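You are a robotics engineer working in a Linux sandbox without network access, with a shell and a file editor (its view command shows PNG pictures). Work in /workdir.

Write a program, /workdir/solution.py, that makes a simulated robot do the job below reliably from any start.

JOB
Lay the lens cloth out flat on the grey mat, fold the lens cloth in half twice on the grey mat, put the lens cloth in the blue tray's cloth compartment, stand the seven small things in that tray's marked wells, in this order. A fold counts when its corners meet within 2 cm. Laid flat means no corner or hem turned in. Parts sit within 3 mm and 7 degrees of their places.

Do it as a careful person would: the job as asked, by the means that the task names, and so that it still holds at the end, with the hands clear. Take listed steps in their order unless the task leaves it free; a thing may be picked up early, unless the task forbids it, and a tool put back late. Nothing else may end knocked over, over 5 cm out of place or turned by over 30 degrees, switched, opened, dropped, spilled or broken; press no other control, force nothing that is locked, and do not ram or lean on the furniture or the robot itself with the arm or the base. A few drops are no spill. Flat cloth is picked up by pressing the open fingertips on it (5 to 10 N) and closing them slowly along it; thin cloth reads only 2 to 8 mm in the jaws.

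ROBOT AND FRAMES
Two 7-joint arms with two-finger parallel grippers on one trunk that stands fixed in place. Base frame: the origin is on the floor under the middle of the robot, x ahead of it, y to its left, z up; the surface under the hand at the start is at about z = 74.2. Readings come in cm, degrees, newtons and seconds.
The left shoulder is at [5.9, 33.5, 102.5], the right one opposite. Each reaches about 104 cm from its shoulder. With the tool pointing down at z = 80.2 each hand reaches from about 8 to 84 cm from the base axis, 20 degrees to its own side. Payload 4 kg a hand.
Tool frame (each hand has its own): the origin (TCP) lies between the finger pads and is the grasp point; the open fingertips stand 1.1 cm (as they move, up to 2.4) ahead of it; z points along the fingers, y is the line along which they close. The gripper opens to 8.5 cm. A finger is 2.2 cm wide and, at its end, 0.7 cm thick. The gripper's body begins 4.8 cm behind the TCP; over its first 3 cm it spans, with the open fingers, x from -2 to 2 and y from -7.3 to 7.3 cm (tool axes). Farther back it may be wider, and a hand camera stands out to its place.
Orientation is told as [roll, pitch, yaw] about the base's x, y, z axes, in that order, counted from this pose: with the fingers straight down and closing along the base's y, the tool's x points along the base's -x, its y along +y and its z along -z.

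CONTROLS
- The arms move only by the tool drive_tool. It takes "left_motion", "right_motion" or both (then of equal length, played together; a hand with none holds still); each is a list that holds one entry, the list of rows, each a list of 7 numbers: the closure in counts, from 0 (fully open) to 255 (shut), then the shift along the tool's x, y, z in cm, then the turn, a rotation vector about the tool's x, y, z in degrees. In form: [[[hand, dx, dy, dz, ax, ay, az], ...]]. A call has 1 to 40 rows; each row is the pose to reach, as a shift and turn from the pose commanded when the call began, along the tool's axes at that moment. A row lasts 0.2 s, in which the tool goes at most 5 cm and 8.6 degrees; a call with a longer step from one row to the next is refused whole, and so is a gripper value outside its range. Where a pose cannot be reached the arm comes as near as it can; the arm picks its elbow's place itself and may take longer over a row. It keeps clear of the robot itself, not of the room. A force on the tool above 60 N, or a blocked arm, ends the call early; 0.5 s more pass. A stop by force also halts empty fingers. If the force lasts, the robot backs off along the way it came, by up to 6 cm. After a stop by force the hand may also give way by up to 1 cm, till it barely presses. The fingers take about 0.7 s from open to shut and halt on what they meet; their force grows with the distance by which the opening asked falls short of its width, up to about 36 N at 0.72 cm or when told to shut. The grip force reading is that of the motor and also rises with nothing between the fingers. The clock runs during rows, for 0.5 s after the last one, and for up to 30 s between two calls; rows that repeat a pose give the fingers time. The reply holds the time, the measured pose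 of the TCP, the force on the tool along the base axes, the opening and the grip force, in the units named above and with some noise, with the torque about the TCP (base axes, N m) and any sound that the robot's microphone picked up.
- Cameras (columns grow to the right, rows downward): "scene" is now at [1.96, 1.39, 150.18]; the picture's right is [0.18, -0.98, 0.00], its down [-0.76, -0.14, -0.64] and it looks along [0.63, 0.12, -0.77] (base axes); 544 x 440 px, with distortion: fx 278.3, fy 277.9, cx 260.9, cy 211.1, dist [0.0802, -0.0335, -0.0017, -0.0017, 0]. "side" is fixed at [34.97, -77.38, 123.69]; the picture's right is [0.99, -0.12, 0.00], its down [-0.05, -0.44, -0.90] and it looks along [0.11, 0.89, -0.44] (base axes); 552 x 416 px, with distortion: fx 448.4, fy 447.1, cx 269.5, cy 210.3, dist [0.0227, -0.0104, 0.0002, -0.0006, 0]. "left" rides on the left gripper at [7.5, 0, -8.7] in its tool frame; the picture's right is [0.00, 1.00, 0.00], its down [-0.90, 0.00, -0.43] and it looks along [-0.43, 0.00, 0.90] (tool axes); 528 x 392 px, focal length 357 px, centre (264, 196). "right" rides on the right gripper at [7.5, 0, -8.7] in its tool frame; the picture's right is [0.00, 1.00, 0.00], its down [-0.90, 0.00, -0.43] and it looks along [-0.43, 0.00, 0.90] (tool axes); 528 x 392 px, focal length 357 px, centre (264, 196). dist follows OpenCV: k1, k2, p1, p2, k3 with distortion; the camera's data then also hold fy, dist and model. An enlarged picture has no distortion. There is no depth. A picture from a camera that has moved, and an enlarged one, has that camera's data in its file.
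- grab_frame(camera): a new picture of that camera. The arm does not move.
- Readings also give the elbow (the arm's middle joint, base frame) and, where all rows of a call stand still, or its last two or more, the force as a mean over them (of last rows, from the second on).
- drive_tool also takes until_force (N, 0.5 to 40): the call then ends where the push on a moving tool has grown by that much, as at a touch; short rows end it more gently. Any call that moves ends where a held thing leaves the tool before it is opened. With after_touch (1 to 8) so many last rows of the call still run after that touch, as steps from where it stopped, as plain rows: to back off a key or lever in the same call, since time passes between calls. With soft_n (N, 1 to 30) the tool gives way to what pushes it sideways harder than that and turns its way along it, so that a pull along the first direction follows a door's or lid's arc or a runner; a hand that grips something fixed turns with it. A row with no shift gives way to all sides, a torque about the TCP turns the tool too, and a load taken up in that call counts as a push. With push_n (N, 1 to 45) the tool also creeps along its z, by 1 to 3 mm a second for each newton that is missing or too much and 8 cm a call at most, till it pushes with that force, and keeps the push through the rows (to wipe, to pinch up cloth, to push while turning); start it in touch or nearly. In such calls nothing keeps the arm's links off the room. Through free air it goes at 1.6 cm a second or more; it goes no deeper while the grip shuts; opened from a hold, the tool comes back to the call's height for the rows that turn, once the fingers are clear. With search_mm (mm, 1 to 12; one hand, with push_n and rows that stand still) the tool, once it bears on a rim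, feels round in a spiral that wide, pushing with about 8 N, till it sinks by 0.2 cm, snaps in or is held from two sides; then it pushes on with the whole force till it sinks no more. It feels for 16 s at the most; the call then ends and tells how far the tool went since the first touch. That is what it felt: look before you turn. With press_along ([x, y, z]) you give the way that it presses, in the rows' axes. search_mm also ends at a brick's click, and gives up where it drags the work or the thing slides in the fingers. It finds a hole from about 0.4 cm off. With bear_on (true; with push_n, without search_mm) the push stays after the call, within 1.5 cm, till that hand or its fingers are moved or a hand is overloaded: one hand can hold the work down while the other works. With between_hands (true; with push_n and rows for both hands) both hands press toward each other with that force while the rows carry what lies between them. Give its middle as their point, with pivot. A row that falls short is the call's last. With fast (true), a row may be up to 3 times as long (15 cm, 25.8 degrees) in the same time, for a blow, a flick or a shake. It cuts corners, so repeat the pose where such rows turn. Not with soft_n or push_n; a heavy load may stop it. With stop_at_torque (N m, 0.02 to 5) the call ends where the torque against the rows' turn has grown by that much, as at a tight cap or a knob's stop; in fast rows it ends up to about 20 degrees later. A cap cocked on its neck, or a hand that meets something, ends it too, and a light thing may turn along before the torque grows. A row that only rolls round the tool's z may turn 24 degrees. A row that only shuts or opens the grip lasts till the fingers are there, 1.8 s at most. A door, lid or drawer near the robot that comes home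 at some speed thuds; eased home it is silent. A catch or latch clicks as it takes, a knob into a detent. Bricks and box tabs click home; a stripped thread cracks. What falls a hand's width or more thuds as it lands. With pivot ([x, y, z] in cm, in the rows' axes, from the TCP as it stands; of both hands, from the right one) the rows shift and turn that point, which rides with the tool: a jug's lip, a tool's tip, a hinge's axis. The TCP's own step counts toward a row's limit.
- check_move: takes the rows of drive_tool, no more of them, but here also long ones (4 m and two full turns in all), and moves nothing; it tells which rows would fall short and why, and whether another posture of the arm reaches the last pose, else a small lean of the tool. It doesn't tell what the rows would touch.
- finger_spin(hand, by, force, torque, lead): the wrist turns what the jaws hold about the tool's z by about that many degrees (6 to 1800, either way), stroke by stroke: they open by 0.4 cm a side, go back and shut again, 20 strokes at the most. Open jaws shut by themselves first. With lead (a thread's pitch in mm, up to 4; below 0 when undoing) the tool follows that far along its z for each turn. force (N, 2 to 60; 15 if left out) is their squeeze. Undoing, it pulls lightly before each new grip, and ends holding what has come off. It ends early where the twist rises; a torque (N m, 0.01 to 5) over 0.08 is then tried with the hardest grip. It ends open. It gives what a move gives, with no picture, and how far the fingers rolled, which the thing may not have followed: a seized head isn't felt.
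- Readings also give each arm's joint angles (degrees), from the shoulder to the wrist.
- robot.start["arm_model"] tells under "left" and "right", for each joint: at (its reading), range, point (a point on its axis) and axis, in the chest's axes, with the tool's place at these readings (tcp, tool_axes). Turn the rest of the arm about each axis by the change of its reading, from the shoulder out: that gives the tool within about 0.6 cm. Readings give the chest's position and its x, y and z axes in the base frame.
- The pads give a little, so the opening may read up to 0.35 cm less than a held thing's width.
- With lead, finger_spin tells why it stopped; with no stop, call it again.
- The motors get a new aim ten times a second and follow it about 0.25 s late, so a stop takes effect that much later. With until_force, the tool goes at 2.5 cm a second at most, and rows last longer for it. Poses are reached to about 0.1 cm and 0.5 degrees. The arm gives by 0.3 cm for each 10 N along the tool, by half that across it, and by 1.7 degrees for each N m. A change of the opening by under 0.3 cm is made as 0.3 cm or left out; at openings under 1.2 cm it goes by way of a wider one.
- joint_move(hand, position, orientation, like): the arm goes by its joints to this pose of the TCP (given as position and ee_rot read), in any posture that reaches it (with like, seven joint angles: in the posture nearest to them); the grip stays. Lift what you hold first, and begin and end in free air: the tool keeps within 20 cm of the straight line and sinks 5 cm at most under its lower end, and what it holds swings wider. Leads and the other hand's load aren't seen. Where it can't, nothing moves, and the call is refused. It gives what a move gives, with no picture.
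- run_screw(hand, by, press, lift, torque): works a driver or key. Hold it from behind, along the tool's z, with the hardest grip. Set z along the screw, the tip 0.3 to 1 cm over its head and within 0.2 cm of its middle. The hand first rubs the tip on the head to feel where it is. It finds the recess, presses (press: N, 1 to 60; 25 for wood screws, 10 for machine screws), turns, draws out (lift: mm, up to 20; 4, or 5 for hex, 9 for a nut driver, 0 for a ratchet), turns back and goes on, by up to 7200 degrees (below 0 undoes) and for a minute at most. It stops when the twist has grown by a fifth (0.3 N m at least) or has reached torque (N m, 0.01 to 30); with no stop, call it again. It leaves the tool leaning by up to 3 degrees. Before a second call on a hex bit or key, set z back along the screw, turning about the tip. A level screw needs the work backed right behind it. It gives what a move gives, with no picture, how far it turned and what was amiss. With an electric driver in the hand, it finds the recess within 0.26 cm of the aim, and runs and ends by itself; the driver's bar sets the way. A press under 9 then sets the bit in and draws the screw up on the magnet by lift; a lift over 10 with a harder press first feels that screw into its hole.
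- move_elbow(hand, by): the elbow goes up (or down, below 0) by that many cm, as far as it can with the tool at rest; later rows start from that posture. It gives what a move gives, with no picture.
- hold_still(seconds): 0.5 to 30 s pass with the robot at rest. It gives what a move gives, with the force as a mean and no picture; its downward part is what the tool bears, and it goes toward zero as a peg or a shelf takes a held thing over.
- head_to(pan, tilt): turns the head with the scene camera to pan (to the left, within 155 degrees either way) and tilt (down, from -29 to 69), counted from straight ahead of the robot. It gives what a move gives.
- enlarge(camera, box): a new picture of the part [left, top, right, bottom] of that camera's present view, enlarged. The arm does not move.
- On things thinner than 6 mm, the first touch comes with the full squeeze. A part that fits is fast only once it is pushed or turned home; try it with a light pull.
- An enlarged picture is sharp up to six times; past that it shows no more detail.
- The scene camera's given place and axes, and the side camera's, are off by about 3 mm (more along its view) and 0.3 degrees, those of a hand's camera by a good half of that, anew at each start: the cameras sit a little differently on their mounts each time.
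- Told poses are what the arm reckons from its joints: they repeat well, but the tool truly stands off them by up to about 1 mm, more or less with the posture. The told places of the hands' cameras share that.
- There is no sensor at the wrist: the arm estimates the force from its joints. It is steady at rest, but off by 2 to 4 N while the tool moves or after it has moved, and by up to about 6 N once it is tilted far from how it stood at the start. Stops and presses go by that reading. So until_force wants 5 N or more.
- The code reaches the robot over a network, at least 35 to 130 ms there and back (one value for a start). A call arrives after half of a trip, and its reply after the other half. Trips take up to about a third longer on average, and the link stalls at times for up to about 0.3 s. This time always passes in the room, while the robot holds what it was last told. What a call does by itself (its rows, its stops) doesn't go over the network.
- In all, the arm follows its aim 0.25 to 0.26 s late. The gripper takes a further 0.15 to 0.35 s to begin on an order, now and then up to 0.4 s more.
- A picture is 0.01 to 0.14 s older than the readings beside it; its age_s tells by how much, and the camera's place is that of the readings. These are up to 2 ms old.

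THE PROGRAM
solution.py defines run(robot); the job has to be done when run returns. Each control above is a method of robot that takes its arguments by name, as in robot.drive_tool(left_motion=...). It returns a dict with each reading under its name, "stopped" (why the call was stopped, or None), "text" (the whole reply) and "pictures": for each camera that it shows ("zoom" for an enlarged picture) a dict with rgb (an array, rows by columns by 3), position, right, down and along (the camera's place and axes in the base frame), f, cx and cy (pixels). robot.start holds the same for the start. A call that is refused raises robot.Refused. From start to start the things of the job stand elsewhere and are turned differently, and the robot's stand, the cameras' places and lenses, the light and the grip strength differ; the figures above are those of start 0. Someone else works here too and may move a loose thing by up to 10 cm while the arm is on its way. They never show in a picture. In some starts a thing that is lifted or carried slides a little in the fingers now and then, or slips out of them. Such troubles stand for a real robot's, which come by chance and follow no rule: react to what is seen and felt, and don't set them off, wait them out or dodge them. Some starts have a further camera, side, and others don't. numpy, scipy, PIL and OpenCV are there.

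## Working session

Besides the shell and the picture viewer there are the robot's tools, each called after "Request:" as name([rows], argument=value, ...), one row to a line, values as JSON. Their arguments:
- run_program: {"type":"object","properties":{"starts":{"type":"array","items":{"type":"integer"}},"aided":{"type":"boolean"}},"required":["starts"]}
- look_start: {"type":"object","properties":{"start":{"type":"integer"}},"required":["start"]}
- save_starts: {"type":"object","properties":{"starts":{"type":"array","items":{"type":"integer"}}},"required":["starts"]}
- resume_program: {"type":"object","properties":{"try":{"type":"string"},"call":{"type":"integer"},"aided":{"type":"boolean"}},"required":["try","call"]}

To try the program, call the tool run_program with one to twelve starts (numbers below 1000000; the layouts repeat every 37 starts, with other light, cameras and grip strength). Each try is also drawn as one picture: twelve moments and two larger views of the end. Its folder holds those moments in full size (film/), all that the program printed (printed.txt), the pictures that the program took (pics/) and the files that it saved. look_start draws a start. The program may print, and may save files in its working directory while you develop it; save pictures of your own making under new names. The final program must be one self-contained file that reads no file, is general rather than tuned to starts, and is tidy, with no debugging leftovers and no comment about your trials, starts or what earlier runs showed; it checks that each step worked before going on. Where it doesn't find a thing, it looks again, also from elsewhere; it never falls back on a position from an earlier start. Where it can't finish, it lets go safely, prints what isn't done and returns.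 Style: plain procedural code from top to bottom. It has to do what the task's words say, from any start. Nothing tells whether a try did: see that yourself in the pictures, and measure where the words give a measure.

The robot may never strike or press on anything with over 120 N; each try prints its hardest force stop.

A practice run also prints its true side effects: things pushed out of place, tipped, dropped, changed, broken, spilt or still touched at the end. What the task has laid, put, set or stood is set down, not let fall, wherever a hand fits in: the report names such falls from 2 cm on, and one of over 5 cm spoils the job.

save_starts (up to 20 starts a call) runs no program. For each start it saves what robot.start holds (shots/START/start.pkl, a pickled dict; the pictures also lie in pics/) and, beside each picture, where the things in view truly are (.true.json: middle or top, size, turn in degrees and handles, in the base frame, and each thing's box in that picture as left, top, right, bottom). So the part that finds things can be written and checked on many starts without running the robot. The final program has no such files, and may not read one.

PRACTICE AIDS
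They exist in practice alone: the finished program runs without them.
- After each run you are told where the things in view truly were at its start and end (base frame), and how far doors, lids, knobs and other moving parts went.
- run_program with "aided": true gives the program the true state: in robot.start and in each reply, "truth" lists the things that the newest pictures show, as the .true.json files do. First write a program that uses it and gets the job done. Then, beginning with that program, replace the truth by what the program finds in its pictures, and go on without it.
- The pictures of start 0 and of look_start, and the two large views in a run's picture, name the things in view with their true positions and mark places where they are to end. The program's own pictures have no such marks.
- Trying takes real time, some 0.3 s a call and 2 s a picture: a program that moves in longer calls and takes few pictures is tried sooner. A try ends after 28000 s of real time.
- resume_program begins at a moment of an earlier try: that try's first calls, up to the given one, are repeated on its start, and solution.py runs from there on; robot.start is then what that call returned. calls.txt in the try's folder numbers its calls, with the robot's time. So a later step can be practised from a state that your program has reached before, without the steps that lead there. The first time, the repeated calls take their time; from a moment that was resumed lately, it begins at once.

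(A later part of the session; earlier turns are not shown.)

View /tmp/a.png

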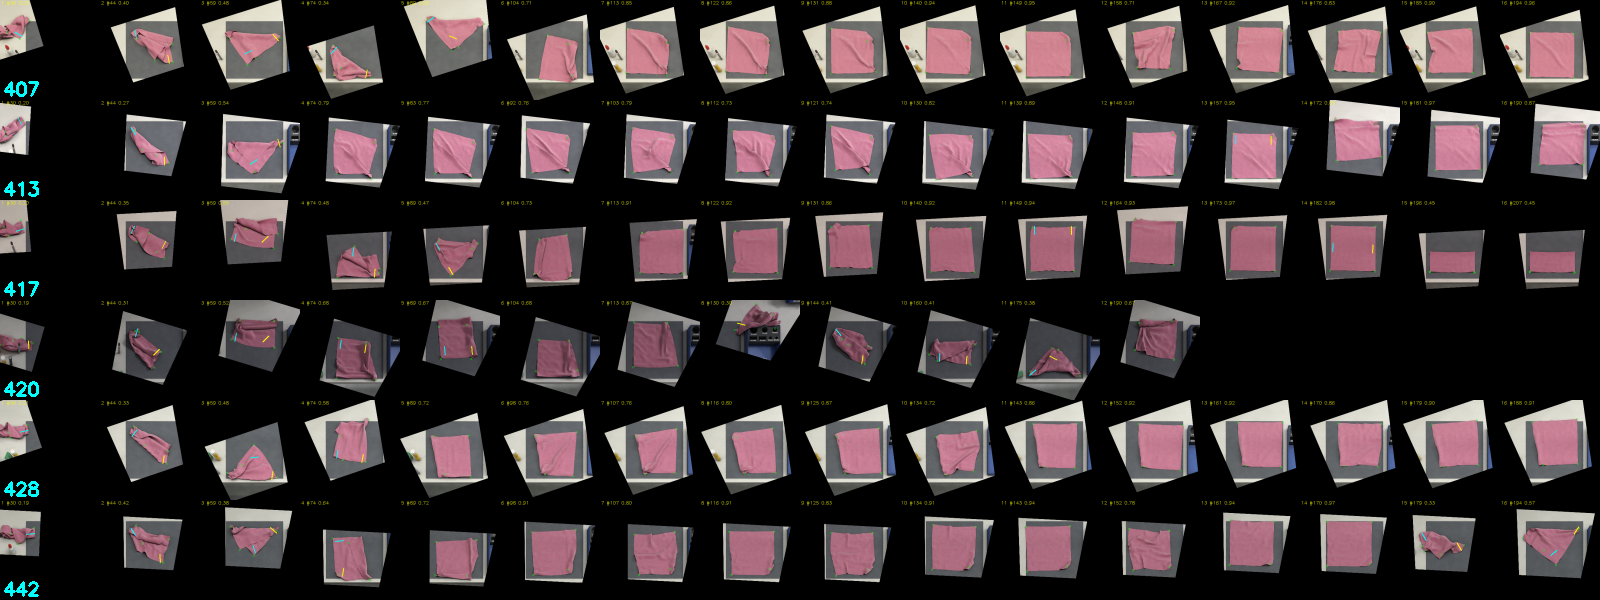

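```bash
cd /workdir; for d in runs/069* runs/071* runs/075*; do echo "== ${d#runs/}"; grep -E "SQUARED|FOLD2|TRAY|ALIGNED|hung|BEFORE|AFTER" $d/log.txt | sed -E 's/^#[0-9]+ t=[0-9]+ //' | cut -c1-190; done
```

```text
== 069_start370
== 069_start371
rt=1384   hung [ -0.3 -15.6] [[0.0,0.0,3.5],[0.0,0.0,4.0],[1.3,29.0,2.3],[1.1,29.7,3.8]] P 0.0 0.73 XY 29.72 top 92.1
rt=1511 SQUARED [14.9 30. ] [-13.4 -15.3] [[0.0,0.0,0.2],[0.3,0.0,1.3],[-1.5,29.3,0.0],[-1.4,29.3,0.1]] P 0.3 0.1 XY 29.35 top 75.6
rt=1619   hung [-13.   -1.7] [[0.0,0.0,3.4],[0.9,0.4,3.4],[-1.7,1.1,3.3],[0.1,1.8,3.5]] P 0.98 1.93 XY 2.69 top 92.5
rt=1687 FOLD2 True [16.3 15.3] [-13.6   7.4] [[0.0,0.0,0.0],[0.2,-0.4,0.0],[-1.8,0.1,0.3],[-0.4,0.1,0.6]] P 0.45 1.4 XY 2.06 top 76.2
rt=1698 ALIGNED [-13.6   7.4] [[0.0,0.0,0.0],[0.2,-0.4,0.0],[-1.8,0.1,0.3],[-0.4,0.1,0.6]] P 0.45 1.4 XY 2.06 top 76.2
rt=1784 TRAY [15.9 15.1] [-13.3 -25.4] [[0.0,0.0,0.4],[0.1,0.5,0.2],[-1.2,-0.0,0.6],[0.4,0.3,0.9]] P 0.51 1.63 XY 1.63 top 77.3
== 069_start372
rt=427   hung [ -0.2 -15. ] [[0.0,0.0,3.7],[-0.4,-1.4,3.6],[3.6,28.5,3.8],[2.5,28.0,3.5]] P 1.46 1.21 XY 30.17 top 92.1
rt=581 SQUARED [14.8 29.8] [-12.8 -15.3] [[0.0,0.0,0.0],[-0.2,-0.5,0.0],[-0.2,29.1,0.0],[-0.1,29.0,0.3]] P 0.54 0.14 XY 29.6 top 76.5
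rt=715   hung [-11.9  -2.5] [[0.0,0.0,3.7],[1.0,-1.3,3.9],[-1.9,3.9,3.6],[0.1,3.6,3.6]] P 1.64 2.02 XY 5.95 top 92.5
rt=808 FOLD2 True [17.1 15.4] [-11.4   7.1] [[0.0,0.0,0.0],[-0.2,-0.3,0.0],[-3.0,0.4,0.0],[-0.5,0.5,0.3]] P 0.36 2.5 XY 3.03 top 77.1
rt=856 ALIGNED [-11.4   7.1] [[0.0,0.0,0.0],[-0.2,-0.3,0.0],[-3.0,0.4,0.0],[-1.2,0.1,0.4]] P 0.36 1.82 XY 3.03 top 77.1
rt=976 TRAY [16.9 15.1] [-13.6 -26.6] [[0.0,0.0,0.2],[-0.3,-0.1,0.2],[-2.9,-1.2,1.8],[-0.8,-0.7,0.8]] P 0.32 2.16 XY 3.14 top 77.9
== 069_start373
rt=1209   hung [  0.1 -14.1] [[0.0,0.0,3.9],[-1.4,0.7,3.6],[-0.0,29.3,3.6],[0.2,29.5,4.0]] P 1.57 0.28 XY 29.5 top 92.3
rt=1311 SQUARED [15.  30.3] [-13.1 -13.8] [[0.0,0.0,0.2],[0.2,0.1,1.2],[-0.1,29.6,0.4],[-0.1,29.2,0.7]] P 0.22 0.4 XY 29.6 top 76.8
rt=1416   hung [-13.2   0.4] [[0.0,0.0,3.2],[0.9,-1.1,3.9],[0.7,2.2,3.2],[1.3,1.9,3.4]] P 1.42 0.67 XY 3.31 top 92.3
rt=1489 FOLD2 True [16.2 14.9] [-12.4   7.2] [[0.0,0.0,0.0],[0.5,0.0,0.0],[0.4,0.5,1.1],[1.1,0.3,1.0]] P 0.5 0.73 XY 1.14 top 76.8
rt=1502 ALIGNED [-12.4   7.2] [[0.0,0.0,0.0],[0.5,0.0,0.0],[0.4,0.5,1.1],[1.1,0.3,1.0]] P 0.5 0.73 XY 1.14 top 76.8
rt=1614 TRAY [15.8 15.4] [-14.1 -25.6] [[0.0,0.0,0.2],[0.7,0.6,0.2],[0.7,0.0,1.8],[1.5,-0.8,1.2]] P 0.92 1.13 XY 1.7 top 77.8
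== 069_start374
rt=1138   hung [ -0.  -16.9] [[0.0,0.0,3.6],[0.1,-0.7,3.8],[0.4,29.0,4.1],[0.6,28.2,3.4]] P 0.71 0.82 XY 29.7 top 92.2
rt=1238 SQUARED [14.9 30. ] [ -8.5 -13.2] [[0.0,0.0,0.2],[-0.1,-0.3,0.3],[1.2,29.4,0.3],[1.1,29.3,0.3]] P 0.32 0.14 XY 29.74 top 75.4
rt=1349   hung [-7.3  0. ] [[0.0,0.0,1.9],[-0.3,0.7,3.6],[0.6,2.3,2.2],[0.2,2.0,4.0]] P 0.76 0.5 XY 2.38 top 92.4
rt=1421 FOLD2 True [16.7 16.1] [-6.9  8.8] [[0.0,0.0,0.0],[-1.0,-1.7,0.0],[1.2,-0.3,1.0],[0.4,-1.7,0.8]] P 1.97 1.61 XY 2.61 top 76.0
rt=1466 ALIGNED [-7.   8.9] [[0.0,0.0,0.0],[-0.9,-1.8,0.0],[1.1,0.0,0.6],[0.4,-0.8,0.6]] P 2.01 1.06 XY 2.69 top 75.7
rt=1576 TRAY [17.  12.3] [-14.4 -24.8] [[0.0,0.0,0.2],[-1.0,-2.6,0.2],[2.0,-0.1,1.2],[2.0,-2.7,0.8]] P 2.79 2.6 XY 3.91 top 77.4
== 069_start376
rt=802   hung [  0.1 -14.5] [[0.0,0.0,3.9],[-0.2,-1.2,3.5],[0.8,29.0,3.3],[0.6,28.5,3.5]] P 1.22 0.54 XY 30.22 top 92.1
rt=995 SQUARED [15.1 29.9] [-14.8 -11.5] [[0.0,0.0,0.0],[0.0,-0.6,0.2],[-0.1,29.4,0.0],[-0.1,28.9,0.1]] P 0.6 0.5 XY 30.0 top 74.8
rt=1146   hung [-14.3   0.3] [[0.0,0.0,4.1],[0.3,0.3,3.9],[-0.0,7.1,4.0],[6.8,4.1,2.1]] P 0.42 7.43 XY 7.94 top 91.6
rt=1217 FOLD2 False [17.9 15.5] [-14.1   7. ] [[0.0,0.0,0.0],[1.2,-0.1,0.0],[-0.7,0.9,0.6],[7.1,1.9,0.0]] P 1.2 7.86 XY 7.86 top 78.2
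rt=1320 ALIGNED [-14.8   6.5] [[0.0,0.0,0.0],[2.0,0.3,0.0],[-3.4,-1.2,0.7],[-0.6,-0.0,0.2]] P 2.02 3.05 XY 5.6 top 76.7
rt=1430 TRAY [16.6  9.5] [-12.6 -25.1] [[0.0,0.0,0.2],[1.1,2.0,1.9],[-3.2,0.1,1.0],[-0.3,-0.5,0.5]] P 2.28 2.96 XY 4.7 top 78.0
== 069_start377
== 069_start378
== 069_start379
== 069_start380
rt=965   hung [  1.2 -15.9] [[0.0,0.0,3.6],[-0.5,0.0,3.5],[-2.3,29.6,3.7],[-2.8,29.0,3.3]] P 0.5 0.72 XY 29.71 top 92.1
rt=1070 SQUARED [15.2 29.8] [-14.9 -13.6] [[0.0,0.0,0.0],[-0.1,0.2,0.0],[0.8,29.8,0.0],[0.8,29.7,0.3]] P 0.22 0.1 XY 29.81 top 76.7
rt=1186   hung [-16.3   1.3] [[0.0,0.0,3.4],[0.3,-0.0,4.0],[0.1,1.3,3.3],[0.9,1.6,4.0]] P 0.3 0.85 XY 1.84 top 92.2
rt=1250 FOLD2 True [15.5 15.2] [-16.4   7.2] [[0.0,0.0,0.2],[-0.0,-0.9,0.2],[0.1,0.3,0.2],[1.0,-0.1,0.5]] P 0.9 0.98 XY 1.28 top 77.5
rt=1261 ALIGNED [-16.4   7.2] [[0.0,0.0,0.2],[-0.0,-0.9,0.2],[0.1,0.3,0.2],[1.0,-0.1,0.5]] P 0.9 0.98 XY 1.28 top 77.5
rt=1369 TRAY [15.5 14.1] [-15.5 -26.4] [[0.0,0.0,0.5],[0.3,-0.1,0.2],[-0.1,0.0,0.6],[0.9,-1.1,0.7]] P 0.32 1.49 XY 1.49 top 77.8
== 069_start382
rt=1226   hung [  0.6 -16.9] [[0.0,0.0,3.5],[-0.5,-1.3,3.5],[1.0,28.8,4.4],[-0.5,27.8,2.5]] P 1.39 1.8 XY 30.13 top 92.1
rt=1331 SQUARED [15.2 30. ] [-13.1 -13.4] [[0.0,0.0,0.3],[-0.5,-0.1,0.4],[0.6,29.5,0.0],[0.6,29.6,0.9]] P 0.51 0.1 XY 29.72 top 75.5
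rt=1450   hung [-12.4  -0.9] [[0.0,0.0,3.6],[-0.7,0.2,4.2],[-0.4,2.5,3.4],[0.5,3.8,3.7]] P 0.73 1.58 XY 3.83 top 92.5
rt=1523 FOLD2 True [15.6 15.2] [-12.1   7.5] [[0.0,0.0,0.0],[-0.4,-1.0,0.0],[-0.5,-0.1,0.0],[0.3,-0.0,1.0]] P 1.08 0.81 XY 1.22 top 76.0
rt=1536 ALIGNED [-12.1   7.5] [[0.0,0.0,0.0],[-0.4,-1.0,0.0],[-0.5,-0.1,0.0],[0.3,-0.0,1.0]] P 1.08 0.81 XY 1.22 top 76.0
rt=1644 TRAY [15. 15.] [-14.  -25.2] [[0.0,0.0,0.3],[-0.3,0.0,0.2],[-0.5,-0.2,0.3],[0.4,0.1,1.4]] P 0.3 0.95 XY 0.95 top 77.1
== 069_start383
rt=1396   hung [  1.  -13.1] [[0.0,0.0,3.4],[0.1,1.1,2.7],[1.3,29.3,4.7],[-1.9,28.8,4.5]] P 1.1 3.24 XY 29.33 top 91.7
rt=1582 SQUARED [15.1 30.1] [-13.2 -11.3] [[0.0,0.0,0.0],[-1.2,0.4,0.0],[1.9,29.8,0.0],[1.6,29.6,0.0]] P 1.26 0.36 XY 29.87 top 75.8
rt=1695   hung [-11.2   3.2] [[0.0,0.0,3.4],[0.2,-0.4,4.3],[-1.6,-0.8,3.4],[-1.0,1.0,5.2]] P 0.45 1.9 XY 1.9 top 92.4
rt=1752 FOLD2 True [16.6 14.7] [-10.    5.7] [[0.0,0.0,0.0],[-1.0,-1.7,0.2],[-0.8,1.7,0.0],[-0.3,1.0,0.2]] P 1.97 0.86 XY 3.41 top 77.4
rt=1858 ALIGNED [-10.4   5.3] [[0.0,0.0,0.0],[-0.6,-1.2,0.1],[-1.1,1.0,0.0],[-0.6,0.7,0.1]] P 1.34 0.58 XY 2.26 top 77.1
rt=1997 TRAY [15.4 15. ] [-12.5 -24.8] [[0.0,0.0,1.6],[-0.6,-0.3,1.5],[-1.0,0.4,2.1],[-0.2,-0.8,1.4]] P 0.67 1.44 XY 1.44 top 78.6
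== 071_start384
rt=775   hung w [0.25, 0.25] [  1.5 -14.7] [[0.0,0.0,3.6],[-0.2,0.0,3.4],[0.4,29.1,3.6],[-0.7,29.4,3.4]] P 0.2 1.1 XY 29.4 3D 29.4 top 92.4
rt=863 SQUARED [15.  29.8] [ -8.3 -12.5] [[0.0,0.0,0.2],[0.0,0.0,0.3],[0.0,29.6,0.1],[-0.2,29.7,0.2]] P 0.0 0.2 XY 29.7 3D 29.7 top 74.9
rt=1013   hung w [0.28, 0.28] [-7.7  0.9] [[0.0,0.0,3.2],[-0.8,-0.4,4.5],[-0.7,1.8,3.5],[-0.1,2.8,3.6]] P 0.9 1.2 XY 3.3 3D 3.4 top 91.9
rt=1083 FOLD2 [14.9 15. ] [-7.9  7.2] [[0.0,0.0,0.0],[-0.4,-0.7,0.0],[-0.4,0.3,0.2],[-0.2,0.6,0.3]] P 0.8 0.4 XY 1.3 3D 1.3 top 76.9
rt=1098 ALIGNED mat True [-7.9  7.2] [[0.0,0.0,0.0],[-0.4,-0.7,0.0],[-0.4,0.3,0.2],[-0.2,0.6,0.3]] P 0.8 0.4 XY 1.3 3D 1.3 top 76.9
rt=1227 TRAY [15.4 15.2] [-13.6 -25.8] [[0.0,0.0,0.3],[-0.2,0.6,0.2],[-0.9,-0.3,0.6],[-1.0,-0.9,0.5]] P 0.6 0.6 XY 1.7 3D 1.7 top 78.1
rt=1274 ALIGNED tray True [-13.6 -25.8] [[0.0,0.0,0.3],[-0.2,0.6,0.2],[-0.5,1.0,0.4],[-0.7,0.4,0.4]] P 0.6 0.6 XY 1.1 3D 1.1 top 77.8
== 071_start385
rt=494   hung w [0.28, 0.2] [  2.1 -17.4] [[0.0,0.0,3.9],[-0.0,-0.3,3.3],[-0.1,29.0,3.9],[-0.6,28.9,3.5]] P 0.3 0.5 XY 29.3 3D 29.3 top 92.3
rt=571 SQUARED [15.1 30. ] [-13.1 -15.7] [[0.0,0.0,0.0],[-0.3,-0.5,0.0],[0.1,29.1,0.5],[-0.2,29.1,0.7]] P 0.6 0.3 XY 29.6 3D 29.6 top 76.6
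rt=676   hung w [0.2, 0.28] [-12.7  -4. ] [[0.0,0.0,3.5],[0.5,0.2,4.4],[-1.9,1.6,3.4],[-1.6,1.7,3.8]] P 0.5 0.3 XY 2.8 3D 3.0 top 91.9
rt=752 FOLD2 [15.3 16.2] [-12.2   7.1] [[0.0,0.0,0.0],[0.6,-0.5,0.0],[-2.3,0.4,0.4],[-2.2,0.5,0.4]] P 0.8 0.1 XY 3.0 3D 3.1 top 77.4
rt=766 ALIGNED mat True [-12.2   7.1] [[0.0,0.0,0.0],[0.6,-0.5,0.0],[-2.3,0.4,0.4],[-2.2,0.5,0.4]] P 0.8 0.1 XY 3.0 3D 3.1 top 77.4
rt=928 TRAY [16.4 15.2] [-11.9 -25.7] [[0.0,0.0,0.3],[0.2,1.6,0.2],[-2.0,1.1,0.7],[-1.9,0.0,0.4]] P 1.6 1.1 XY 2.6 3D 2.6 top 79.5
rt=976 ALIGNED tray True [-11.9 -25.7] [[0.0,0.0,0.2],[0.2,1.6,0.2],[-1.8,1.6,0.6],[-0.6,1.7,0.4]] P 1.6 1.2 XY 2.4 3D 2.4 top 79.1
== 071_start386
rt=721   hung w [0.96, 0.21] [  0.3 -14.7] [[0.0,0.0,3.6],[-1.7,0.4,3.5],[-1.3,28.5,3.1],[-2.8,30.2,3.8]] P 1.7 2.3 XY 30.3 3D 30.3 top 92.4
rt=1086   hung w [0.21, 0.24] [ -1.  -14.4] [[0.0,0.0,3.8],[-0.5,0.6,3.4],[-2.0,29.5,3.7],[-2.1,30.2,3.9]] P 0.8 0.7 XY 30.3 3D 30.3 top 92.4
rt=1172 SQUARED [15.1 30.2] [ -2.9 -16.2] [[0.0,0.0,0.0],[0.1,0.1,0.1],[-0.6,29.9,0.2],[-0.8,29.8,0.3]] P 0.1 0.2 XY 29.9 3D 29.9 top 75.4
rt=1260   hung w [0.39, 0.33] [-2.2 -1.8] [[0.0,0.0,3.2],[0.8,-0.7,3.4],[0.3,2.6,3.6],[1.8,5.2,4.4]] P 1.1 3.0 XY 6.0 3D 6.1 top 92.3
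rt=1330 FOLD2 [15.9 15.3] [-3.   7.3] [[0.0,0.0,0.2],[0.8,-0.4,0.0],[-0.5,0.2,0.8],[-0.2,-0.6,1.2]] P 0.9 0.9 XY 1.4 3D 1.6 top 77.3
rt=1344 ALIGNED mat True [-3.   7.3] [[0.0,0.0,0.2],[0.8,-0.4,0.0],[-0.5,0.2,0.8],[-0.2,-0.6,1.2]] P 0.9 0.9 XY 1.4 3D 1.6 top 77.3
rt=1474 TRAY [15.8 15.7] [-14.  -24.9] [[0.0,0.0,0.5],[0.8,0.1,0.2],[-0.1,-0.4,1.2],[-0.3,-1.8,0.9]] P 0.8 1.4 XY 2.2 3D 2.3 top 77.6
rt=1521 ALIGNED tray True [-13.8 -23.9] [[0.0,0.0,0.4],[0.6,-0.9,0.2],[-0.1,-0.1,0.9],[-0.3,-1.0,0.9]] P 1.1 0.9 XY 1.1 3D 1.3 top 77.2
== 071_start387
rt=1983   hung w [0.19, 0.19] [  1.9 -14.6] [[0.0,0.0,3.7],[-0.5,-0.2,3.5],[-0.3,29.7,4.1],[-0.5,29.2,4.1]] P 0.5 0.5 XY 29.9 3D 29.9 top 92.3
rt=2058 SQUARED [14.8 29.8] [ -3.4 -16. ] [[0.0,0.0,0.0],[0.1,-0.3,0.4],[0.2,29.7,0.1],[0.5,29.3,0.6]] P 0.3 0.5 XY 30.0 3D 30.0 top 76.8
rt=2212   hung w [0.29, 0.29] [-2.8 -2. ] [[0.0,0.0,3.1],[0.5,-0.5,3.6],[-0.6,1.7,3.2],[1.5,1.5,4.0]] P 0.7 2.1 XY 2.5 3D 2.5 top 92.4
rt=2301 FOLD2 [15.6 14.8] [-2.4  7.2] [[0.0,0.0,0.1],[-0.5,-0.6,0.0],[-1.4,0.4,0.9],[1.0,-0.5,1.1]] P 0.8 2.6 XY 2.6 3D 2.6 top 77.1
rt=2360 ALIGNED mat False [-5.2  7.2] [[0.0,0.0,0.0],[2.3,-0.6,0.0],[-1.6,0.1,0.6],[0.6,-0.6,0.7]] P 2.4 2.3 XY 4.0 3D 4.0 top 78.1
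== 071_start388
rt=2063   hung w [0.2, 0.2] [  1.3 -13.2] [[0.0,0.0,2.4],[-2.5,-1.6,4.3],[-3.2,28.6,3.9],[-3.0,27.3,4.0]] P 3.0 1.3 XY 30.2 3D 30.2 top 90.9
rt=2764   hung w [0.29, 0.2] [  0.2 -13.9] [[0.0,0.0,4.0],[-0.9,-1.0,3.7],[-0.5,28.1,4.7],[0.0,28.5,3.6]] P 1.3 0.6 XY 29.5 3D 29.5 top 92.1
== 071_start389
rt=875   hung w [0.25, 0.2] [  1.7 -14.7] [[0.0,0.0,3.7],[-0.2,0.2,3.7],[-1.7,29.3,4.0],[-2.0,29.6,3.6]] P 0.3 0.4 XY 29.7 3D 29.7 top 92.0
rt=946 SQUARED [15. 30.] [ -3.1 -16.3] [[0.0,0.0,0.0],[-0.2,0.3,0.0],[-0.2,29.8,0.0],[-0.3,30.1,0.3]] P 0.4 0.3 XY 30.1 3D 30.1 top 76.6
rt=1057   hung w [0.28, 0.4] [-2.5 -2.2] [[0.0,0.0,3.0],[2.8,0.2,3.5],[-1.2,2.7,2.7],[-1.2,2.9,3.0]] P 2.8 0.2 XY 4.8 3D 4.9 top 91.8
rt=1123 FOLD2 [16.1 15.8] [-3.   7.8] [[0.0,0.0,0.0],[0.5,-0.5,-0.1],[-1.6,0.4,0.0],[-1.4,0.5,0.5]] P 0.7 0.2 XY 2.3 3D 2.3 top 76.8
rt=1226 ALIGNED mat True [-2.6  7.8] [[0.0,0.0,0.0],[0.1,-0.5,-0.1],[-1.1,0.7,0.2],[-0.3,0.9,0.5]] P 0.5 0.8 XY 1.7 3D 1.7 top 76.7
rt=1345 TRAY [15.4 16. ] [-12.8 -25.6] [[0.0,0.0,0.2],[0.3,-0.8,0.2],[-0.6,1.6,0.3],[-1.1,-0.2,0.7]] P 0.9 1.9 XY 2.6 3D 2.6 top 78.3
rt=1489 ALIGNED tray True [-12.8 -25.9] [[0.0,0.0,0.2],[0.4,-0.7,0.2],[-0.1,1.7,0.2],[-0.6,0.5,0.6]] P 0.8 1.3 XY 2.5 3D 2.5 top 78.2
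== 071_start390
rt=1106   hung w [0.28, 0.28] [  2.1 -11.8] [[0.0,0.0,3.5],[-0.2,0.2,3.7],[-1.7,29.3,4.2],[-2.7,29.4,3.8]] P 0.3 1.0 XY 29.5 3D 29.5 top 91.0
rt=1436   hung w [0.0, 0.32] [  0.7 -19.1] [[0.0,0.0,4.6],[-1.1,-0.1,5.2],[-2.5,28.3,0.1],[-2.2,27.4,0.5]] P 1.1 0.9 XY 28.4 3D 28.9 top 90.8
rt=2178   hung w [0.24, 0.32] [  1.6 -14.1] [[0.0,0.0,3.6],[-0.2,-0.1,3.9],[-2.0,29.2,4.4],[-2.3,29.3,3.8]] P 0.2 0.3 XY 29.5 3D 29.5 top 91.2
== 071_start391
rt=1294   hung w [0.21, 0.21] [  1.5 -14. ] [[0.0,0.0,3.7],[-0.7,-0.4,3.9],[-2.6,28.1,2.6],[-2.4,29.1,3.7]] P 0.8 1.0 XY 29.5 3D 29.5 top 92.2
rt=1385 SQUARED [15.1 29.8] [ -8.4 -15.8] [[0.0,0.0,0.0],[0.1,0.0,0.1],[-1.1,28.8,0.6],[-0.8,28.7,0.7]] P 0.1 0.3 XY 28.8 3D 28.8 top 75.3
rt=1491   hung w [0.32, 0.36] [-8.5 -1.7] [[0.0,0.0,3.8],[0.8,-0.7,3.9],[-0.2,1.1,3.3],[0.6,1.4,3.6]] P 1.1 0.9 XY 2.1 3D 2.1 top 92.4
rt=1570 FOLD2 [15.4 14.6] [-8.5  7. ] [[0.0,0.0,0.6],[0.0,-0.5,0.0],[-0.3,0.4,0.8],[0.7,0.8,0.3]] P 0.5 1.1 XY 1.5 3D 1.5 top 76.4
rt=1584 ALIGNED mat True [-8.5  7. ] [[0.0,0.0,0.6],[0.0,-0.5,0.0],[-0.3,0.4,0.8],[0.7,0.8,0.3]] P 0.5 1.1 XY 1.5 3D 1.5 top 76.4
rt=1695 TRAY [15.4 14.4] [-13.8 -27. ] [[0.0,0.0,0.9],[-0.0,0.4,0.2],[-0.3,0.2,1.2],[0.9,0.7,0.6]] P 0.4 1.3 XY 1.3 3D 1.4 top 79.3
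rt=1710 ALIGNED tray True [-13.8 -27. ] [[0.0,0.0,0.9],[-0.0,0.4,0.2],[-0.3,0.2,1.2],[0.9,0.7,0.6]] P 0.4 1.3 XY 1.3 3D 1.4 top 79.3
== 071_start392
rt=945   hung w [0.32, 0.21] [  0.5 -16.4] [[0.0,0.0,3.7],[0.1,0.5,3.6],[0.6,28.5,2.9],[-0.5,29.8,3.9]] P 0.5 1.7 XY 29.8 3D 29.8 top 92.1
rt=1502   hung w [0.23, 0.21] [  0.9 -13.4] [[0.0,0.0,3.5],[0.1,-0.1,4.0],[1.0,28.7,3.6],[-0.6,29.2,3.7]] P 0.1 1.7 XY 29.3 3D 29.3 top 92.3
rt=1610 SQUARED [15.1 29.9] [ -3.3 -12.2] [[0.0,0.0,0.1],[0.2,0.0,0.2],[-0.0,29.5,0.0],[-0.4,29.5,1.2]] P 0.2 0.4 XY 29.5 3D 29.5 top 76.1
rt=1707   hung w [0.28, 0.23] [-1.2  3.5] [[0.0,0.0,3.1],[0.2,0.1,4.2],[-2.2,0.3,2.9],[-2.7,1.9,3.8]] P 0.2 1.7 XY 3.4 3D 3.4 top 92.0
rt=1768 FOLD2 [16. 16.] [-1.2  7.7] [[0.0,0.0,0.0],[-0.6,-0.7,0.0],[-2.0,1.1,0.0],[-2.0,0.7,0.9]] P 0.9 0.4 XY 2.3 3D 2.3 top 76.7
rt=1784 ALIGNED mat True [-1.2  7.7] [[0.0,0.0,0.0],[-0.6,-0.7,0.0],[-2.0,1.1,0.0],[-2.0,0.7,0.9]] P 0.9 0.4 XY 2.3 3D 2.3 top 76.7
rt=1907 TRAY [16.6 15.8] [-13.3 -24.1] [[0.0,0.0,0.3],[-0.2,0.1,0.2],[-1.2,-0.1,0.2],[-2.1,-2.4,1.4]] P 0.2 2.5 XY 3.2 3D 3.4 top 78.3
rt=1988 ALIGNED tray False [-13.  -24.2] [[0.0,0.0,0.3],[-0.5,0.1,0.2],[-1.0,0.2,0.2],[-1.8,-2.6,1.2]] P 0.5 2.9 XY 3.2 3D 3.3 top 77.9
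rt=2917   hung w [0.21, 0.21] [ -1.  -13.7] [[0.0,0.0,3.6],[-0.2,0.3,4.0],[1.7,28.4,3.8],[-0.7,29.0,4.3]] P 0.4 2.5 XY 29.0 3D 29.0 top 92.1
== 071_start393
rt=677   hung w [0.2, 0.2] [  2.9 -17. ] [[0.0,0.0,3.6],[-1.1,0.2,3.3],[0.7,29.0,3.9],[0.2,28.9,3.8]] P 1.1 0.5 XY 29.0 3D 29.0 top 92.2
rt=747 SQUARED [15.  29.8] [ -8.2 -16.1] [[0.0,0.0,0.0],[-0.1,0.1,0.1],[0.2,29.4,0.0],[-0.0,29.7,0.0]] P 0.1 0.4 XY 29.7 3D 29.7 top 74.9
rt=843   hung w [0.28, 0.48] [-8.1 -2. ] [[0.0,0.0,3.1],[1.7,-0.7,3.5],[0.5,0.4,3.3],[1.6,1.0,3.5]] P 1.8 1.3 XY 1.9 3D 1.9 top 91.8
rt=935 FOLD2 [15.6 14.8] [-7.8  7.5] [[0.0,0.0,0.0],[1.3,-0.3,0.0],[-0.2,0.1,0.0],[0.5,0.3,0.1]] P 1.3 0.7 XY 1.6 3D 1.6 top 77.1
rt=950 ALIGNED mat True [-7.8  7.5] [[0.0,0.0,0.0],[1.3,-0.3,0.0],[-0.2,0.1,0.0],[0.5,0.3,0.1]] P 1.3 0.7 XY 1.6 3D 1.6 top 77.1
rt=1085 TRAY [15.5 14.9] [-13.  -26.4] [[0.0,0.0,0.2],[-0.5,-1.0,0.2],[-0.3,-0.4,0.5],[0.7,-4.4,0.5]] P 1.1 4.1 XY 4.5 3D 4.5 top 78.4
rt=1099 ALIGNED tray False [-13.  -26.4] [[0.0,0.0,0.2],[-0.5,-1.0,0.2],[-0.3,-0.4,0.5],[0.7,-4.4,0.5]] P 1.1 4.1 XY 4.5 3D 4.5 top 78.4
rt=1676   hung w [0.24, 0.2] [  0.9 -14.1] [[0.0,0.0,3.6],[-0.9,0.2,3.4],[-3.4,28.7,3.6],[-3.6,29.5,3.7]] P 0.9 0.8 XY 29.7 3D 29.7 top 92.1
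rt=1778 SQUARED [15.1 30. ] [ -7.4 -16.4] [[0.0,0.0,0.0],[0.0,0.0,0.2],[-0.7,29.9,0.1],[-0.8,29.8,0.2]] P 0.0 0.1 XY 29.9 3D 29.9 top 76.2
rt=1873   hung w [0.24, 0.36] [-7.9 -0.8] [[0.0,0.0,3.5],[1.3,-1.2,4.3],[0.7,1.6,3.5],[0.3,1.6,3.6]] P 1.8 0.4 XY 3.0 3D 3.1 top 92.2
rt=1937 FOLD2 [14.8 15.2] [-8.9  6.7] [[0.0,0.0,0.0],[2.1,-1.3,0.0],[0.2,1.0,0.2],[-0.3,0.8,0.2]] P 2.5 0.5 XY 3.2 3D 3.2 top 76.7
rt=1950 ALIGNED mat True [-8.9  6.7] [[0.0,0.0,0.0],[2.1,-1.3,0.0],[0.2,1.0,0.2],[-0.3,0.8,0.2]] P 2.5 0.5 XY 3.2 3D 3.2 top 76.7
rt=2091 TRAY [14.1 15.3] [-14.6 -27.5] [[0.0,0.0,0.2],[1.4,-1.7,0.2],[0.2,0.5,0.5],[0.1,0.5,0.6]] P 2.2 0.1 XY 2.6 3D 2.6 top 78.7
rt=2105 ALIGNED tray True [-14.6 -27.5] [[0.0,0.0,0.2],[1.4,-1.7,0.2],[0.2,0.5,0.5],[0.1,0.5,0.6]] P 2.2 0.1 XY 2.6 3D 2.6 top 78.7
== 071_start394
rt=661   hung w [0.2, 0.2] [ -1.2 -12.3] [[0.0,0.0,3.7],[0.2,-0.4,4.0],[2.7,28.8,4.5],[-2.0,26.6,2.5]] P 0.4 5.2 XY 29.3 3D 29.3 top 92.2
rt=753 SQUARED [15.1 29.8] [-14.6 -13.2] [[0.0,0.0,0.1],[0.1,-0.1,0.1],[0.6,29.6,0.0],[0.5,29.5,0.2]] P 0.1 0.1 XY 29.7 3D 29.7 top 76.3
rt=884   hung w [0.24, 0.29] [-14.1  -0.9] [[0.0,0.0,3.6],[1.6,-1.5,4.3],[-1.2,1.4,3.8],[-0.2,3.3,4.2]] P 2.2 2.1 XY 5.1 3D 5.1 top 92.4
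rt=984 FOLD2 [15.6 15.6] [-13.4   7.1] [[0.0,0.0,0.0],[1.8,-0.9,0.0],[-2.7,0.3,0.0],[-0.0,1.0,0.1]] P 2.0 2.8 XY 4.7 3D 4.7 top 77.9
rt=1122 ALIGNED mat False [-13.4   7.2] [[0.0,0.0,0.0],[1.8,-1.0,0.0],[-2.6,0.3,0.0],[-0.9,1.1,0.0]] P 2.1 1.9 XY 4.6 3D 4.6 top 77.6
rt=1885   hung w [0.24, 0.2] [  1.6 -14.2] [[0.0,0.0,4.4],[-3.2,1.1,2.7],[-1.4,28.9,3.6],[-2.7,29.9,3.5]] P 3.4 1.6 XY 30.0 3D 30.0 top 92.2
rt=1971 SQUARED [15.  30.1] [-13.7 -12.8] [[0.0,0.0,0.0],[-0.2,-0.1,0.9],[-1.1,29.4,0.1],[-1.4,29.4,0.2]] P 0.2 0.3 XY 29.5 3D 29.5 top 75.3
rt=2069   hung w [0.43, 0.43] [-14.1   2.9] [[0.0,0.0,3.7],[0.8,-2.1,4.0],[-0.0,0.2,3.5],[0.4,0.6,3.7]] P 2.2 0.6 XY 2.7 3D 2.7 top 91.6
rt=2158 FOLD2 [15.4 14.2] [-14.1   7.2] [[0.0,0.0,0.5],[-0.2,-1.0,0.0],[0.2,0.3,0.6],[0.2,0.3,0.8]] P 1.0 0.0 XY 1.4 3D 1.6 top 76.8
rt=2171 ALIGNED mat True [-14.1   7.2] [[0.0,0.0,0.5],[-0.2,-1.0,0.0],[0.2,0.3,0.6],[0.2,0.3,0.8]] P 1.0 0.0 XY 1.4 3D 1.6 top 76.8
rt=2333 TRAY [15.6 15.5] [-13.9 -25.6] [[0.0,0.0,0.7],[-0.2,-1.0,0.2],[0.2,0.2,0.9],[0.0,-1.2,1.1]] P 1.0 1.4 XY 1.4 3D 1.4 top 78.7
rt=2378 ALIGNED tray True [-13.9 -25.5] [[0.0,0.0,0.7],[-0.2,-1.1,0.2],[0.2,0.3,0.7],[0.0,-0.3,0.9]] P 1.1 0.6 XY 1.5 3D 1.5 top 78.7
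== 071_start395
rt=814   hung w [0.27, 0.23] [  1.1 -13.3] [[0.0,0.0,4.3],[0.2,-1.1,3.7],[1.1,28.8,4.4],[-0.5,28.5,3.5]] P 1.1 1.6 XY 29.9 3D 29.9 top 92.2
rt=888 SQUARED [14.9 30.4] [-12.2 -10.9] [[0.0,0.0,1.6],[-2.2,-1.2,1.3],[-2.4,28.6,0.0],[-2.5,28.4,0.0]] P 2.5 0.2 XY 29.8 3D 29.8 top 76.5
== 075_start407
== 075_start413
rt=2264 SQUARED [15.1 30.2] [-14.6 -11.5] [[0.0,0.0,1.0],[0.1,-0.1,1.0],[0.9,29.4,0.0],[1.1,29.5,0.1]] P 0.1 0.2 XY 29.6 3D 29.6 top 76.8
rt=2438   hung w [0.29, 0.19] y 14.0 [-13.7   9.8] [[0.0,0.0,3.4],[-1.4,0.6,4.3],[-0.2,5.4,8.7],[0.6,6.7,9.0]] P 1.5 1.5 XY 6.7 3D 8.8 top 92.8
== 075_start414
== 075_start417
rt=2157 SQUARED [13.8 29.8] [-15.1 -13.4] [[0.0,0.0,0.0],[0.1,0.1,0.1],[0.5,29.7,0.0],[0.3,29.6,1.0]] P 0.1 0.2 XY 29.7 3D 29.7 top 75.6
rt=2402   hung w [0.23, 0.23] y 14.4 [-14.7  11.2] [[0.0,0.0,4.1],[0.6,0.2,4.4],[1.0,6.2,8.6],[-0.4,9.1,10.8]] P 0.6 3.2 XY 9.1 3D 11.3 top 92.8
== 075_start418
== 075_start420
== 075_start423
rt=1229 SQUARED [15. 30.] [ -3.  -16.3] [[0.0,0.0,0.0],[0.1,0.3,0.1],[-0.3,29.6,0.0],[-0.3,29.9,0.0]] P 0.3 0.3 XY 29.9 3D 29.9 top 76.5
rt=1489   hung w [0.19, 0.27] y 14.1 [-3.1 14.2] [[0.0,0.0,4.5],[-2.0,-1.5,4.8],[-0.9,5.2,10.0],[-1.2,5.1,10.7]] P 2.5 0.3 XY 6.8 3D 8.9 top 93.2
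rt=1572 FOLD2 [16.8 14.8] [-3.   6.4] [[0.0,0.0,0.1],[-1.1,-0.1,0.0],[1.0,0.8,0.1],[0.7,0.8,0.2]] P 1.1 0.3 XY 2.3 3D 2.3 top 76.8
rt=1672 ALIGNED mat True [-2.4  6.9] [[0.0,0.0,0.0],[-1.7,-0.6,0.0],[0.3,0.3,0.1],[-1.1,-0.2,0.0]] P 1.8 1.5 XY 2.2 3D 2.2 top 76.8
rt=1686 BEFORE hem [-2.4  6.9] [[0.0,0.0,0.0],[-1.7,-0.6,0.0],[0.3,0.3,0.1],[-1.1,-0.2,0.0]] P 1.8 1.5 XY 2.2 3D 2.2 top 76.8
rt=1824 AFTER hem [-2.9  6.2] [[0.0,0.0,1.1],[0.1,-1.0,-0.1],[-0.1,0.5,1.2],[-0.8,-0.0,0.5]] P 1.0 0.9 XY 1.5 3D 2.0 top 77.6
rt=1824 BEFORE open [-2.9  6.2] [[0.0,0.0,1.1],[0.1,-1.0,-0.1],[-0.1,0.5,1.2],[-0.8,-0.0,0.5]] P 1.0 0.9 XY 1.5 3D 2.0 top 77.6
rt=1947 AFTER open [-2.6  8.4] [[0.0,0.0,0.6],[-0.1,-2.6,-0.1],[-0.8,-1.2,1.4],[-2.2,-1.4,0.9]] P 2.6 1.4 XY 2.6 3D 2.7 top 77.1
rt=1947 BEFORE tray [-2.6  8.4] [[0.0,0.0,0.6],[-0.1,-2.6,-0.1],[-0.8,-1.2,1.4],[-2.2,-1.4,0.9]] P 2.6 1.4 XY 2.6 3D 2.7 top 77.1
rt=2120 TRAY [15.6 16.2] [-12.4 -23.7] [[0.0,0.0,0.8],[0.0,-0.3,0.2],[-0.6,-1.6,0.7],[-2.1,-2.7,0.2]] P 0.3 1.9 XY 3.4 3D 3.5 top 77.3
rt=2289 ALIGNED tray True [-14.1 -24.4] [[0.0,0.0,0.4],[1.7,0.4,0.2],[0.3,-0.8,0.5],[-0.5,-0.7,0.3]] P 1.7 0.8 XY 2.5 3D 2.5 top 77.2
== 075_start428
rt=2137 SQUARED [15. 30.] [ -8.3 -16. ] [[0.0,0.0,0.0],[-0.2,0.2,0.0],[0.1,29.5,0.4],[0.0,29.5,1.2]] P 0.3 0.1 XY 29.5 3D 29.5 top 76.6
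rt=2337   hung w [0.26, 0.29] y 14.2 [-8.7 11.9] [[0.0,0.0,3.0],[0.3,-0.5,4.5],[1.5,8.0,10.2],[0.4,7.7,11.7]] P 0.6 1.1 XY 8.6 3D 11.6 top 93.1
== 075_start433
rt=982 SQUARED [15.1 30.2] [ -3.1 -14.3] [[0.0,0.0,0.0],[-0.0,0.7,0.1],[-2.0,29.7,0.0],[-1.7,29.9,0.1]] P 0.7 0.4 XY 29.9 3D 29.9 top 75.5
rt=1178   hung w [0.2, 0.36] y 14.0 [-4.4 12.2] [[0.0,0.0,2.2],[0.3,-0.4,3.6],[-0.9,5.2,10.0],[-0.7,6.2,9.8]] P 0.5 1.0 XY 6.7 3D 9.8 top 92.5
rt=1249 FOLD2 [15.4 15.4] [-3.5  8.1] [[0.0,0.0,0.0],[-0.9,-2.2,0.1],[0.2,-1.8,0.4],[0.4,-0.8,0.6]] P 2.4 1.0 XY 2.4 3D 2.4 top 77.5
rt=1417 ALIGNED mat False [-3.4  8.2] [[0.0,0.0,0.0],[-1.0,-2.4,0.0],[-0.4,-1.1,0.0],[0.3,0.4,0.0]] P 2.6 1.7 XY 3.1 3D 3.1 top 77.4
rt=1432 BEFORE crease [-3.4  8.2] [[0.0,0.0,0.0],[-1.0,-2.4,0.0],[-0.4,-1.1,0.0],[0.3,0.4,0.0]] P 2.6 1.7 XY 3.1 3D 3.1 top 77.4
rt=1571 AFTER crease [-2.9  7.9] [[0.0,0.0,0.0],[-1.1,-1.9,0.0],[-0.2,-1.0,0.0],[0.1,-0.2,0.1]] P 2.2 0.9 XY 2.2 3D 2.2 top 77.9
rt=1571 BEFORE fold [-2.9  7.9] [[0.0,0.0,0.0],[-1.1,-1.9,0.0],[-0.2,-1.0,0.0],[0.1,-0.2,0.1]] P 2.2 0.9 XY 2.2 3D 2.2 top 77.9
rt=1724 AFTER fold [-1.   6.6] [[0.0,0.0,0.1],[-2.8,-1.1,0.5],[-2.1,-0.5,0.6],[-1.7,0.2,0.3]] P 3.0 0.8 XY 3.0 3D 3.0 top 77.5
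rt=1724 BEFORE tray [-1.   6.6] [[0.0,0.0,0.1],[-2.8,-1.1,0.5],[-2.1,-0.5,0.6],[-1.7,0.2,0.3]] P 3.0 0.8 XY 3.0 3D 3.0 top 77.5
rt=1891 TRAY [15.2 16. ] [-12.8 -27.4] [[0.0,0.0,0.4],[-1.2,2.0,1.5],[-1.6,-0.7,0.9],[-1.3,-0.5,0.9]] P 2.3 0.4 XY 2.7 3D 2.8 top 78.1
rt=1905 ALIGNED tray True [-12.8 -27.4] [[0.0,0.0,0.4],[-1.2,2.0,1.5],[-1.6,-0.7,0.9],[-1.3,-0.5,0.9]] P 2.3 0.4 XY 2.7 3D 2.8 top 78.1
== 075_start436
rt=1316 SQUARED [14.8 30. ] [-13.1 -13.1] [[0.0,0.0,0.5],[0.2,0.0,0.5],[-0.1,29.7,0.0],[-0.1,29.0,0.1]] P 0.2 0.7 XY 29.7 3D 29.7 top 76.5
rt=1528   hung w [0.92, 0.24] y 13.8 [-11.4  12.5] [[0.0,0.0,0.2],[-2.5,1.1,3.4],[-2.7,3.6,10.7],[-2.9,4.2,11.1]] P 2.7 0.6 XY 5.1 3D 12.0 top 93.3
rt=1622 FOLD2 [15.7 16.4] [-9.9  9.6] [[0.0,0.0,0.0],[-4.7,-2.6,0.1],[-3.0,-3.8,0.2],[-3.5,-3.7,0.2]] P 5.4 0.5 XY 5.4 3D 5.4 top 77.8
rt=1639 ALIGNED mat False [-9.9  9.6] [[0.0,0.0,0.0],[-4.7,-2.6,0.1],[-3.0,-3.8,0.2],[-3.5,-3.7,0.2]] P 5.4 0.5 XY 5.4 3D 5.4 top 77.8
rt=1654 BEFORE open [-9.9  9.6] [[0.0,0.0,0.0],[-4.7,-2.6,0.1],[-3.0,-3.8,0.2],[-3.5,-3.7,0.2]] P 5.4 0.5 XY 5.4 3D 5.4 top 77.8
rt=1769 AFTER open [-8.5  5. ] [[0.0,0.0,0.9],[-6.1,1.8,0.2],[-4.4,-15.7,0.0],[-4.9,-14.0,0.0]] P 6.4 1.8 XY 17.6 3D 17.6 top 78.6
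rt=1769 BEFORE crease [-8.5  5. ] [[0.0,0.0,0.9],[-6.1,1.8,0.2],[-4.4,-15.7,0.0],[-4.9,-14.0,0.0]] P 6.4 1.8 XY 17.6 3D 17.6 top 78.6
rt=1883 AFTER crease [-8.2  5.7] [[0.0,0.0,1.3],[-7.6,3.3,0.2],[-3.5,-15.6,0.0],[-4.2,-14.1,0.0]] P 8.3 1.7 XY 19.3 3D 19.3 top 79.3
rt=1883 BEFORE tray [-8.2  5.7] [[0.0,0.0,1.3],[-7.6,3.3,0.2],[-3.5,-15.6,0.0],[-4.2,-14.1,0.0]] P 8.3 1.7 XY 19.3 3D 19.3 top 79.3
== 075_start437
== 075_start442
```

```bash
cd /workdir; grep -A1 '^def ' dev/fold_old.py dev/fold_041.py dev/fold_060.py dev/fold_067.py | grep -v '^--' | cut -c1-220; ls runs | sed 's/_start.*//' | uniq -c | awk '{printf "%s:%s ",$2,$1}'
```

```text
dev/fold_old.py:def fold_once(cloth):
dev/fold_old.py-    """Lifts the cloth by the middles of its side hems and lays it down doubled, with the fold nearest."""
dev/fold_old.py:def outline_beyond(cloth, spot, out):
dev/fold_old.py-    """The outline's outermost point on the line through spot along out."""
dev/fold_old.py:def see_layers(hand, spot, out, z):
dev/fold_old.py-    """Looks down on an open side at spot; gives the place of its outermost edge and how far the top layer is short."""
dev/fold_old.py:def stroke(hand, xy, shift, yaw, opening=0.0, depth=0.1):
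dev/fold_old.py-    """Sets the fingertips down at xy, that much deeper than their first touch, and draws them along by shift."""
dev/fold_old.py:def press_and_shut(hand, opening):
dev/fold_old.py-    play({hand: [(pos(hand), axes(hand), g) for g in (opening,) * 4 + (0,)]}, push_n=8)
dev/fold_old.py:def fold_again(cloth):
dev/fold_old.py-    """Lifts the doubled cloth by the middles of its fold and its lower hem and lays it down in four."""
dev/fold_old.py:def is_doubled(cloth):
dev/fold_old.py-    deep, wide = frame_size(cloth)
dev/fold_old.py:def is_quartered(cloth):
dev/fold_old.py-    return 13.5 < min(frame_size(cloth)) and max(frame_size(cloth)) < 17.3 and cloth["share"] > 0.22
dev/fold_old.py:def scoop(hand, edge, inward):
dev/fold_old.py-    """Pins the folded cloth with one finger while the other sweeps its last fold up against it: all layers are held."""
dev/fold_old.py:def carry_to_tray(cloth):
dev/fold_old.py-    """Takes the folded cloth by its last fold and draws it over the tray's wall into the compartment."""
dev/fold_old.py:def even_out(cloth, floor):
dev/fold_old.py-    """Draws the top layer out until its corner lies on the others."""
dev/fold_041.py:def lay_doubled(ends, way, leans, tilt):
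dev/fold_041.py-    """Lays the cloth that hangs doubled from both hands down along way, the fold last, and lets it go."""
dev/fold_041.py:def fold_once(cloth):
dev/fold_041.py-    """Lifts the cloth by the middles of its side hems, turns it and lays it down doubled; gives the open side's way."""
dev/fold_041.py:def outline_beyond(cloth, spot, out):
dev/fold_041.py-    """The outline's outermost point on the line through spot along out."""
dev/fold_041.py:def stroke(hand, xy, shift, depth=0.1):
dev/fold_041.py-    """Sets the shut fingertips down at xy and draws them along by shift."""
dev/fold_041.py:def fold_again(hem, crease):
dev/fold_041.py-    """Lifts the doubled cloth by the middles of its fold and its lower hem and lays it down in four."""
dev/fold_041.py:def is_doubled(cloth):
dev/fold_041.py-    deep, wide = sorted(frame_size(cloth))
dev/fold_041.py:def is_quartered(cloth):
dev/fold_041.py-    return 13.5 < min(frame_size(cloth)) and max(frame_size(cloth)) < 17.3 and cloth["share"] > 0.22
dev/fold_041.py:def scoop(hand, edge, inward, turn):
dev/fold_041.py-    """Pins the folded cloth with one finger while the other sweeps its last fold up against it: all layers are held."""
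dev/fold_041.py:def carry_to_tray(cloth, side):
dev/fold_041.py-    """Takes the folded cloth by its last fold, lifts it over the tray's wall and lays it in the compartment."""
dev/fold_060.py:def lay_doubled(ends, way, leans, tilt):
dev/fold_060.py-    """Lays the cloth that hangs doubled from both hands down along way, the fold last, and lets it go."""
dev/fold_060.py:def fold_once(cloth):
dev/fold_060.py-    """Lifts the cloth by the middles of its side hems and lays it down doubled, with its hems toward the robot."""
dev/fold_060.py:def outline_beyond(cloth, spot, out):
dev/fold_060.py-    """The outline's outermost point on the line through spot along out."""
dev/fold_060.py:def stroke(hand, xy, shift, depth=0.1):
dev/fold_060.py-    """Sets the shut fingertips down at xy and draws them along by shift."""
dev/fold_060.py:def is_doubled(cloth):
dev/fold_060.py-    deep, wide = sorted(frame_size(cloth))
dev/fold_060.py:def is_quartered(cloth):
dev/fold_060.py-    return 13.5 < min(frame_size(cloth)) and max(frame_size(cloth)) < 17.3 and cloth["share"] > 0.22
dev/fold_060.py:def scoop(hand, edge, inward, turn):
dev/fold_060.py-    """Pins the folded cloth with one finger while the other sweeps its last fold up against it: all layers are held."""
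dev/fold_060.py:def carry_to_tray(cloth, side):
dev/fold_060.py-    """Takes the folded cloth by its last fold, lifts it over the tray's wall and lays it in the compartment."""
dev/fold_067.py:def outline_beyond(cloth, spot, out):
dev/fold_067.py-    """The outline's outermost point on the line through spot along out."""
dev/fold_067.py:def edge_of(cloth, side):
dev/fold_067.py-    """The middle of one side of the outline (a sign along the bench's x or y), and the way out of it."""
dev/fold_067.py:def has_size(cloth, deep, wide):
dev/fold_067.py-    """Whether the cloth fills a rectangle of about that size along the bench's x and y."""
dev/fold_067.py:def lay_doubled(ends, way, leans, tilt):
dev/fold_067.py-    """Lays the cloth that hangs doubled from both hands down along way, the fold last, and lets it go."""
dev/fold_067.py:def fold_once(cloth):
dev/fold_067.py-    """Lifts the cloth by the middles of its side hems and lays it down doubled, with its hems toward the robot."""
dev/fold_067.py:def edge_plan(hand, spot, inward, pitch):
dev/fold_067.py-    """The pose that sets the outer corners of both fingertips on spot, leaning inward by as much of pitch as is in reach."""
dev/fold_067.py:def stand_over(hand, plan, height):
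dev/fold_067.py-    go(hand, dict(p=plan["p"] + height * UP, yaw=plan["yaw"], lean=plan["lean"], step=2), rest=1)
dev/fold_067.py:def darkest_line(dark):
dev/fold_067.py-    """Per column, the row of the smooth line that gathers most of dark; and how far it stands out from other lines."""
dev/fold_067.py:def see_hems(hand, hem, inward):
dev/fold_067.py-    """Looks into the doubled cloth's open side; gives, for both fingertips, the outline's place and the upper hem's depth."""
dev/fold_067.py:def bare_lower_hem(hand, hem, inward):
dev/fold_067.py-    """Rakes the upper hem's middle back till the lower one shows by a strip; gives the pose to pinch both, or None."""
dev/fold_067.py:def press_and_shut(hand, plan):
dev/fold_067.py-    go(hand, dict(p=plan["p"] + 1.5 * UP, yaw=plan["yaw"], lean=plan["lean"], step=2), dict(p=plan["p"] + 0.15 * UP, step=1), rest=1)
dev/fold_067.py:def fold_again(cloth):
dev/fold_067.py-    """Lifts the doubled cloth by the middles of its hems and of its fold and lays it down in four, toward the tray."""
dev/fold_067.py:def scoop(hand, edge, inward):
dev/fold_067.py-    """Pins the folded cloth with one finger while the other sweeps its last fold up against it: all layers are held."""
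dev/fold_067.py:def carry_to_tray(cloth):
dev/fold_067.py-    """Takes the folded cloth by its last fold, trails it over the tray's wall and lays it in the compartment."""
003:1 004:1 005:2 006:6 007:1 008:1 009:1 010:1 011:1 012:1 013:1 014:1 015:1 016:1 017:1 018:1 019:1 020:1 021:1 022:1 023:1 024:1 025:8 026:10 027:10 028:1 029:1 030:1 031:1 032:1 033:1 034:1 035:1 036:1 037:1 038:1 039:1 040:12 041:12 042:12 043:6 044:1 045:1 046:1 047:1 048:1 049:1 050:1 051:1 052:1 053:1 054:1 055:1 056:1 057:1 058:1 059:1 060:1 061:1 062:1 063:1 064:1 065:7 066:1 067:1 068:1 069:12 070:1 071:12 072:1 073:1 074:1 075:12 
```

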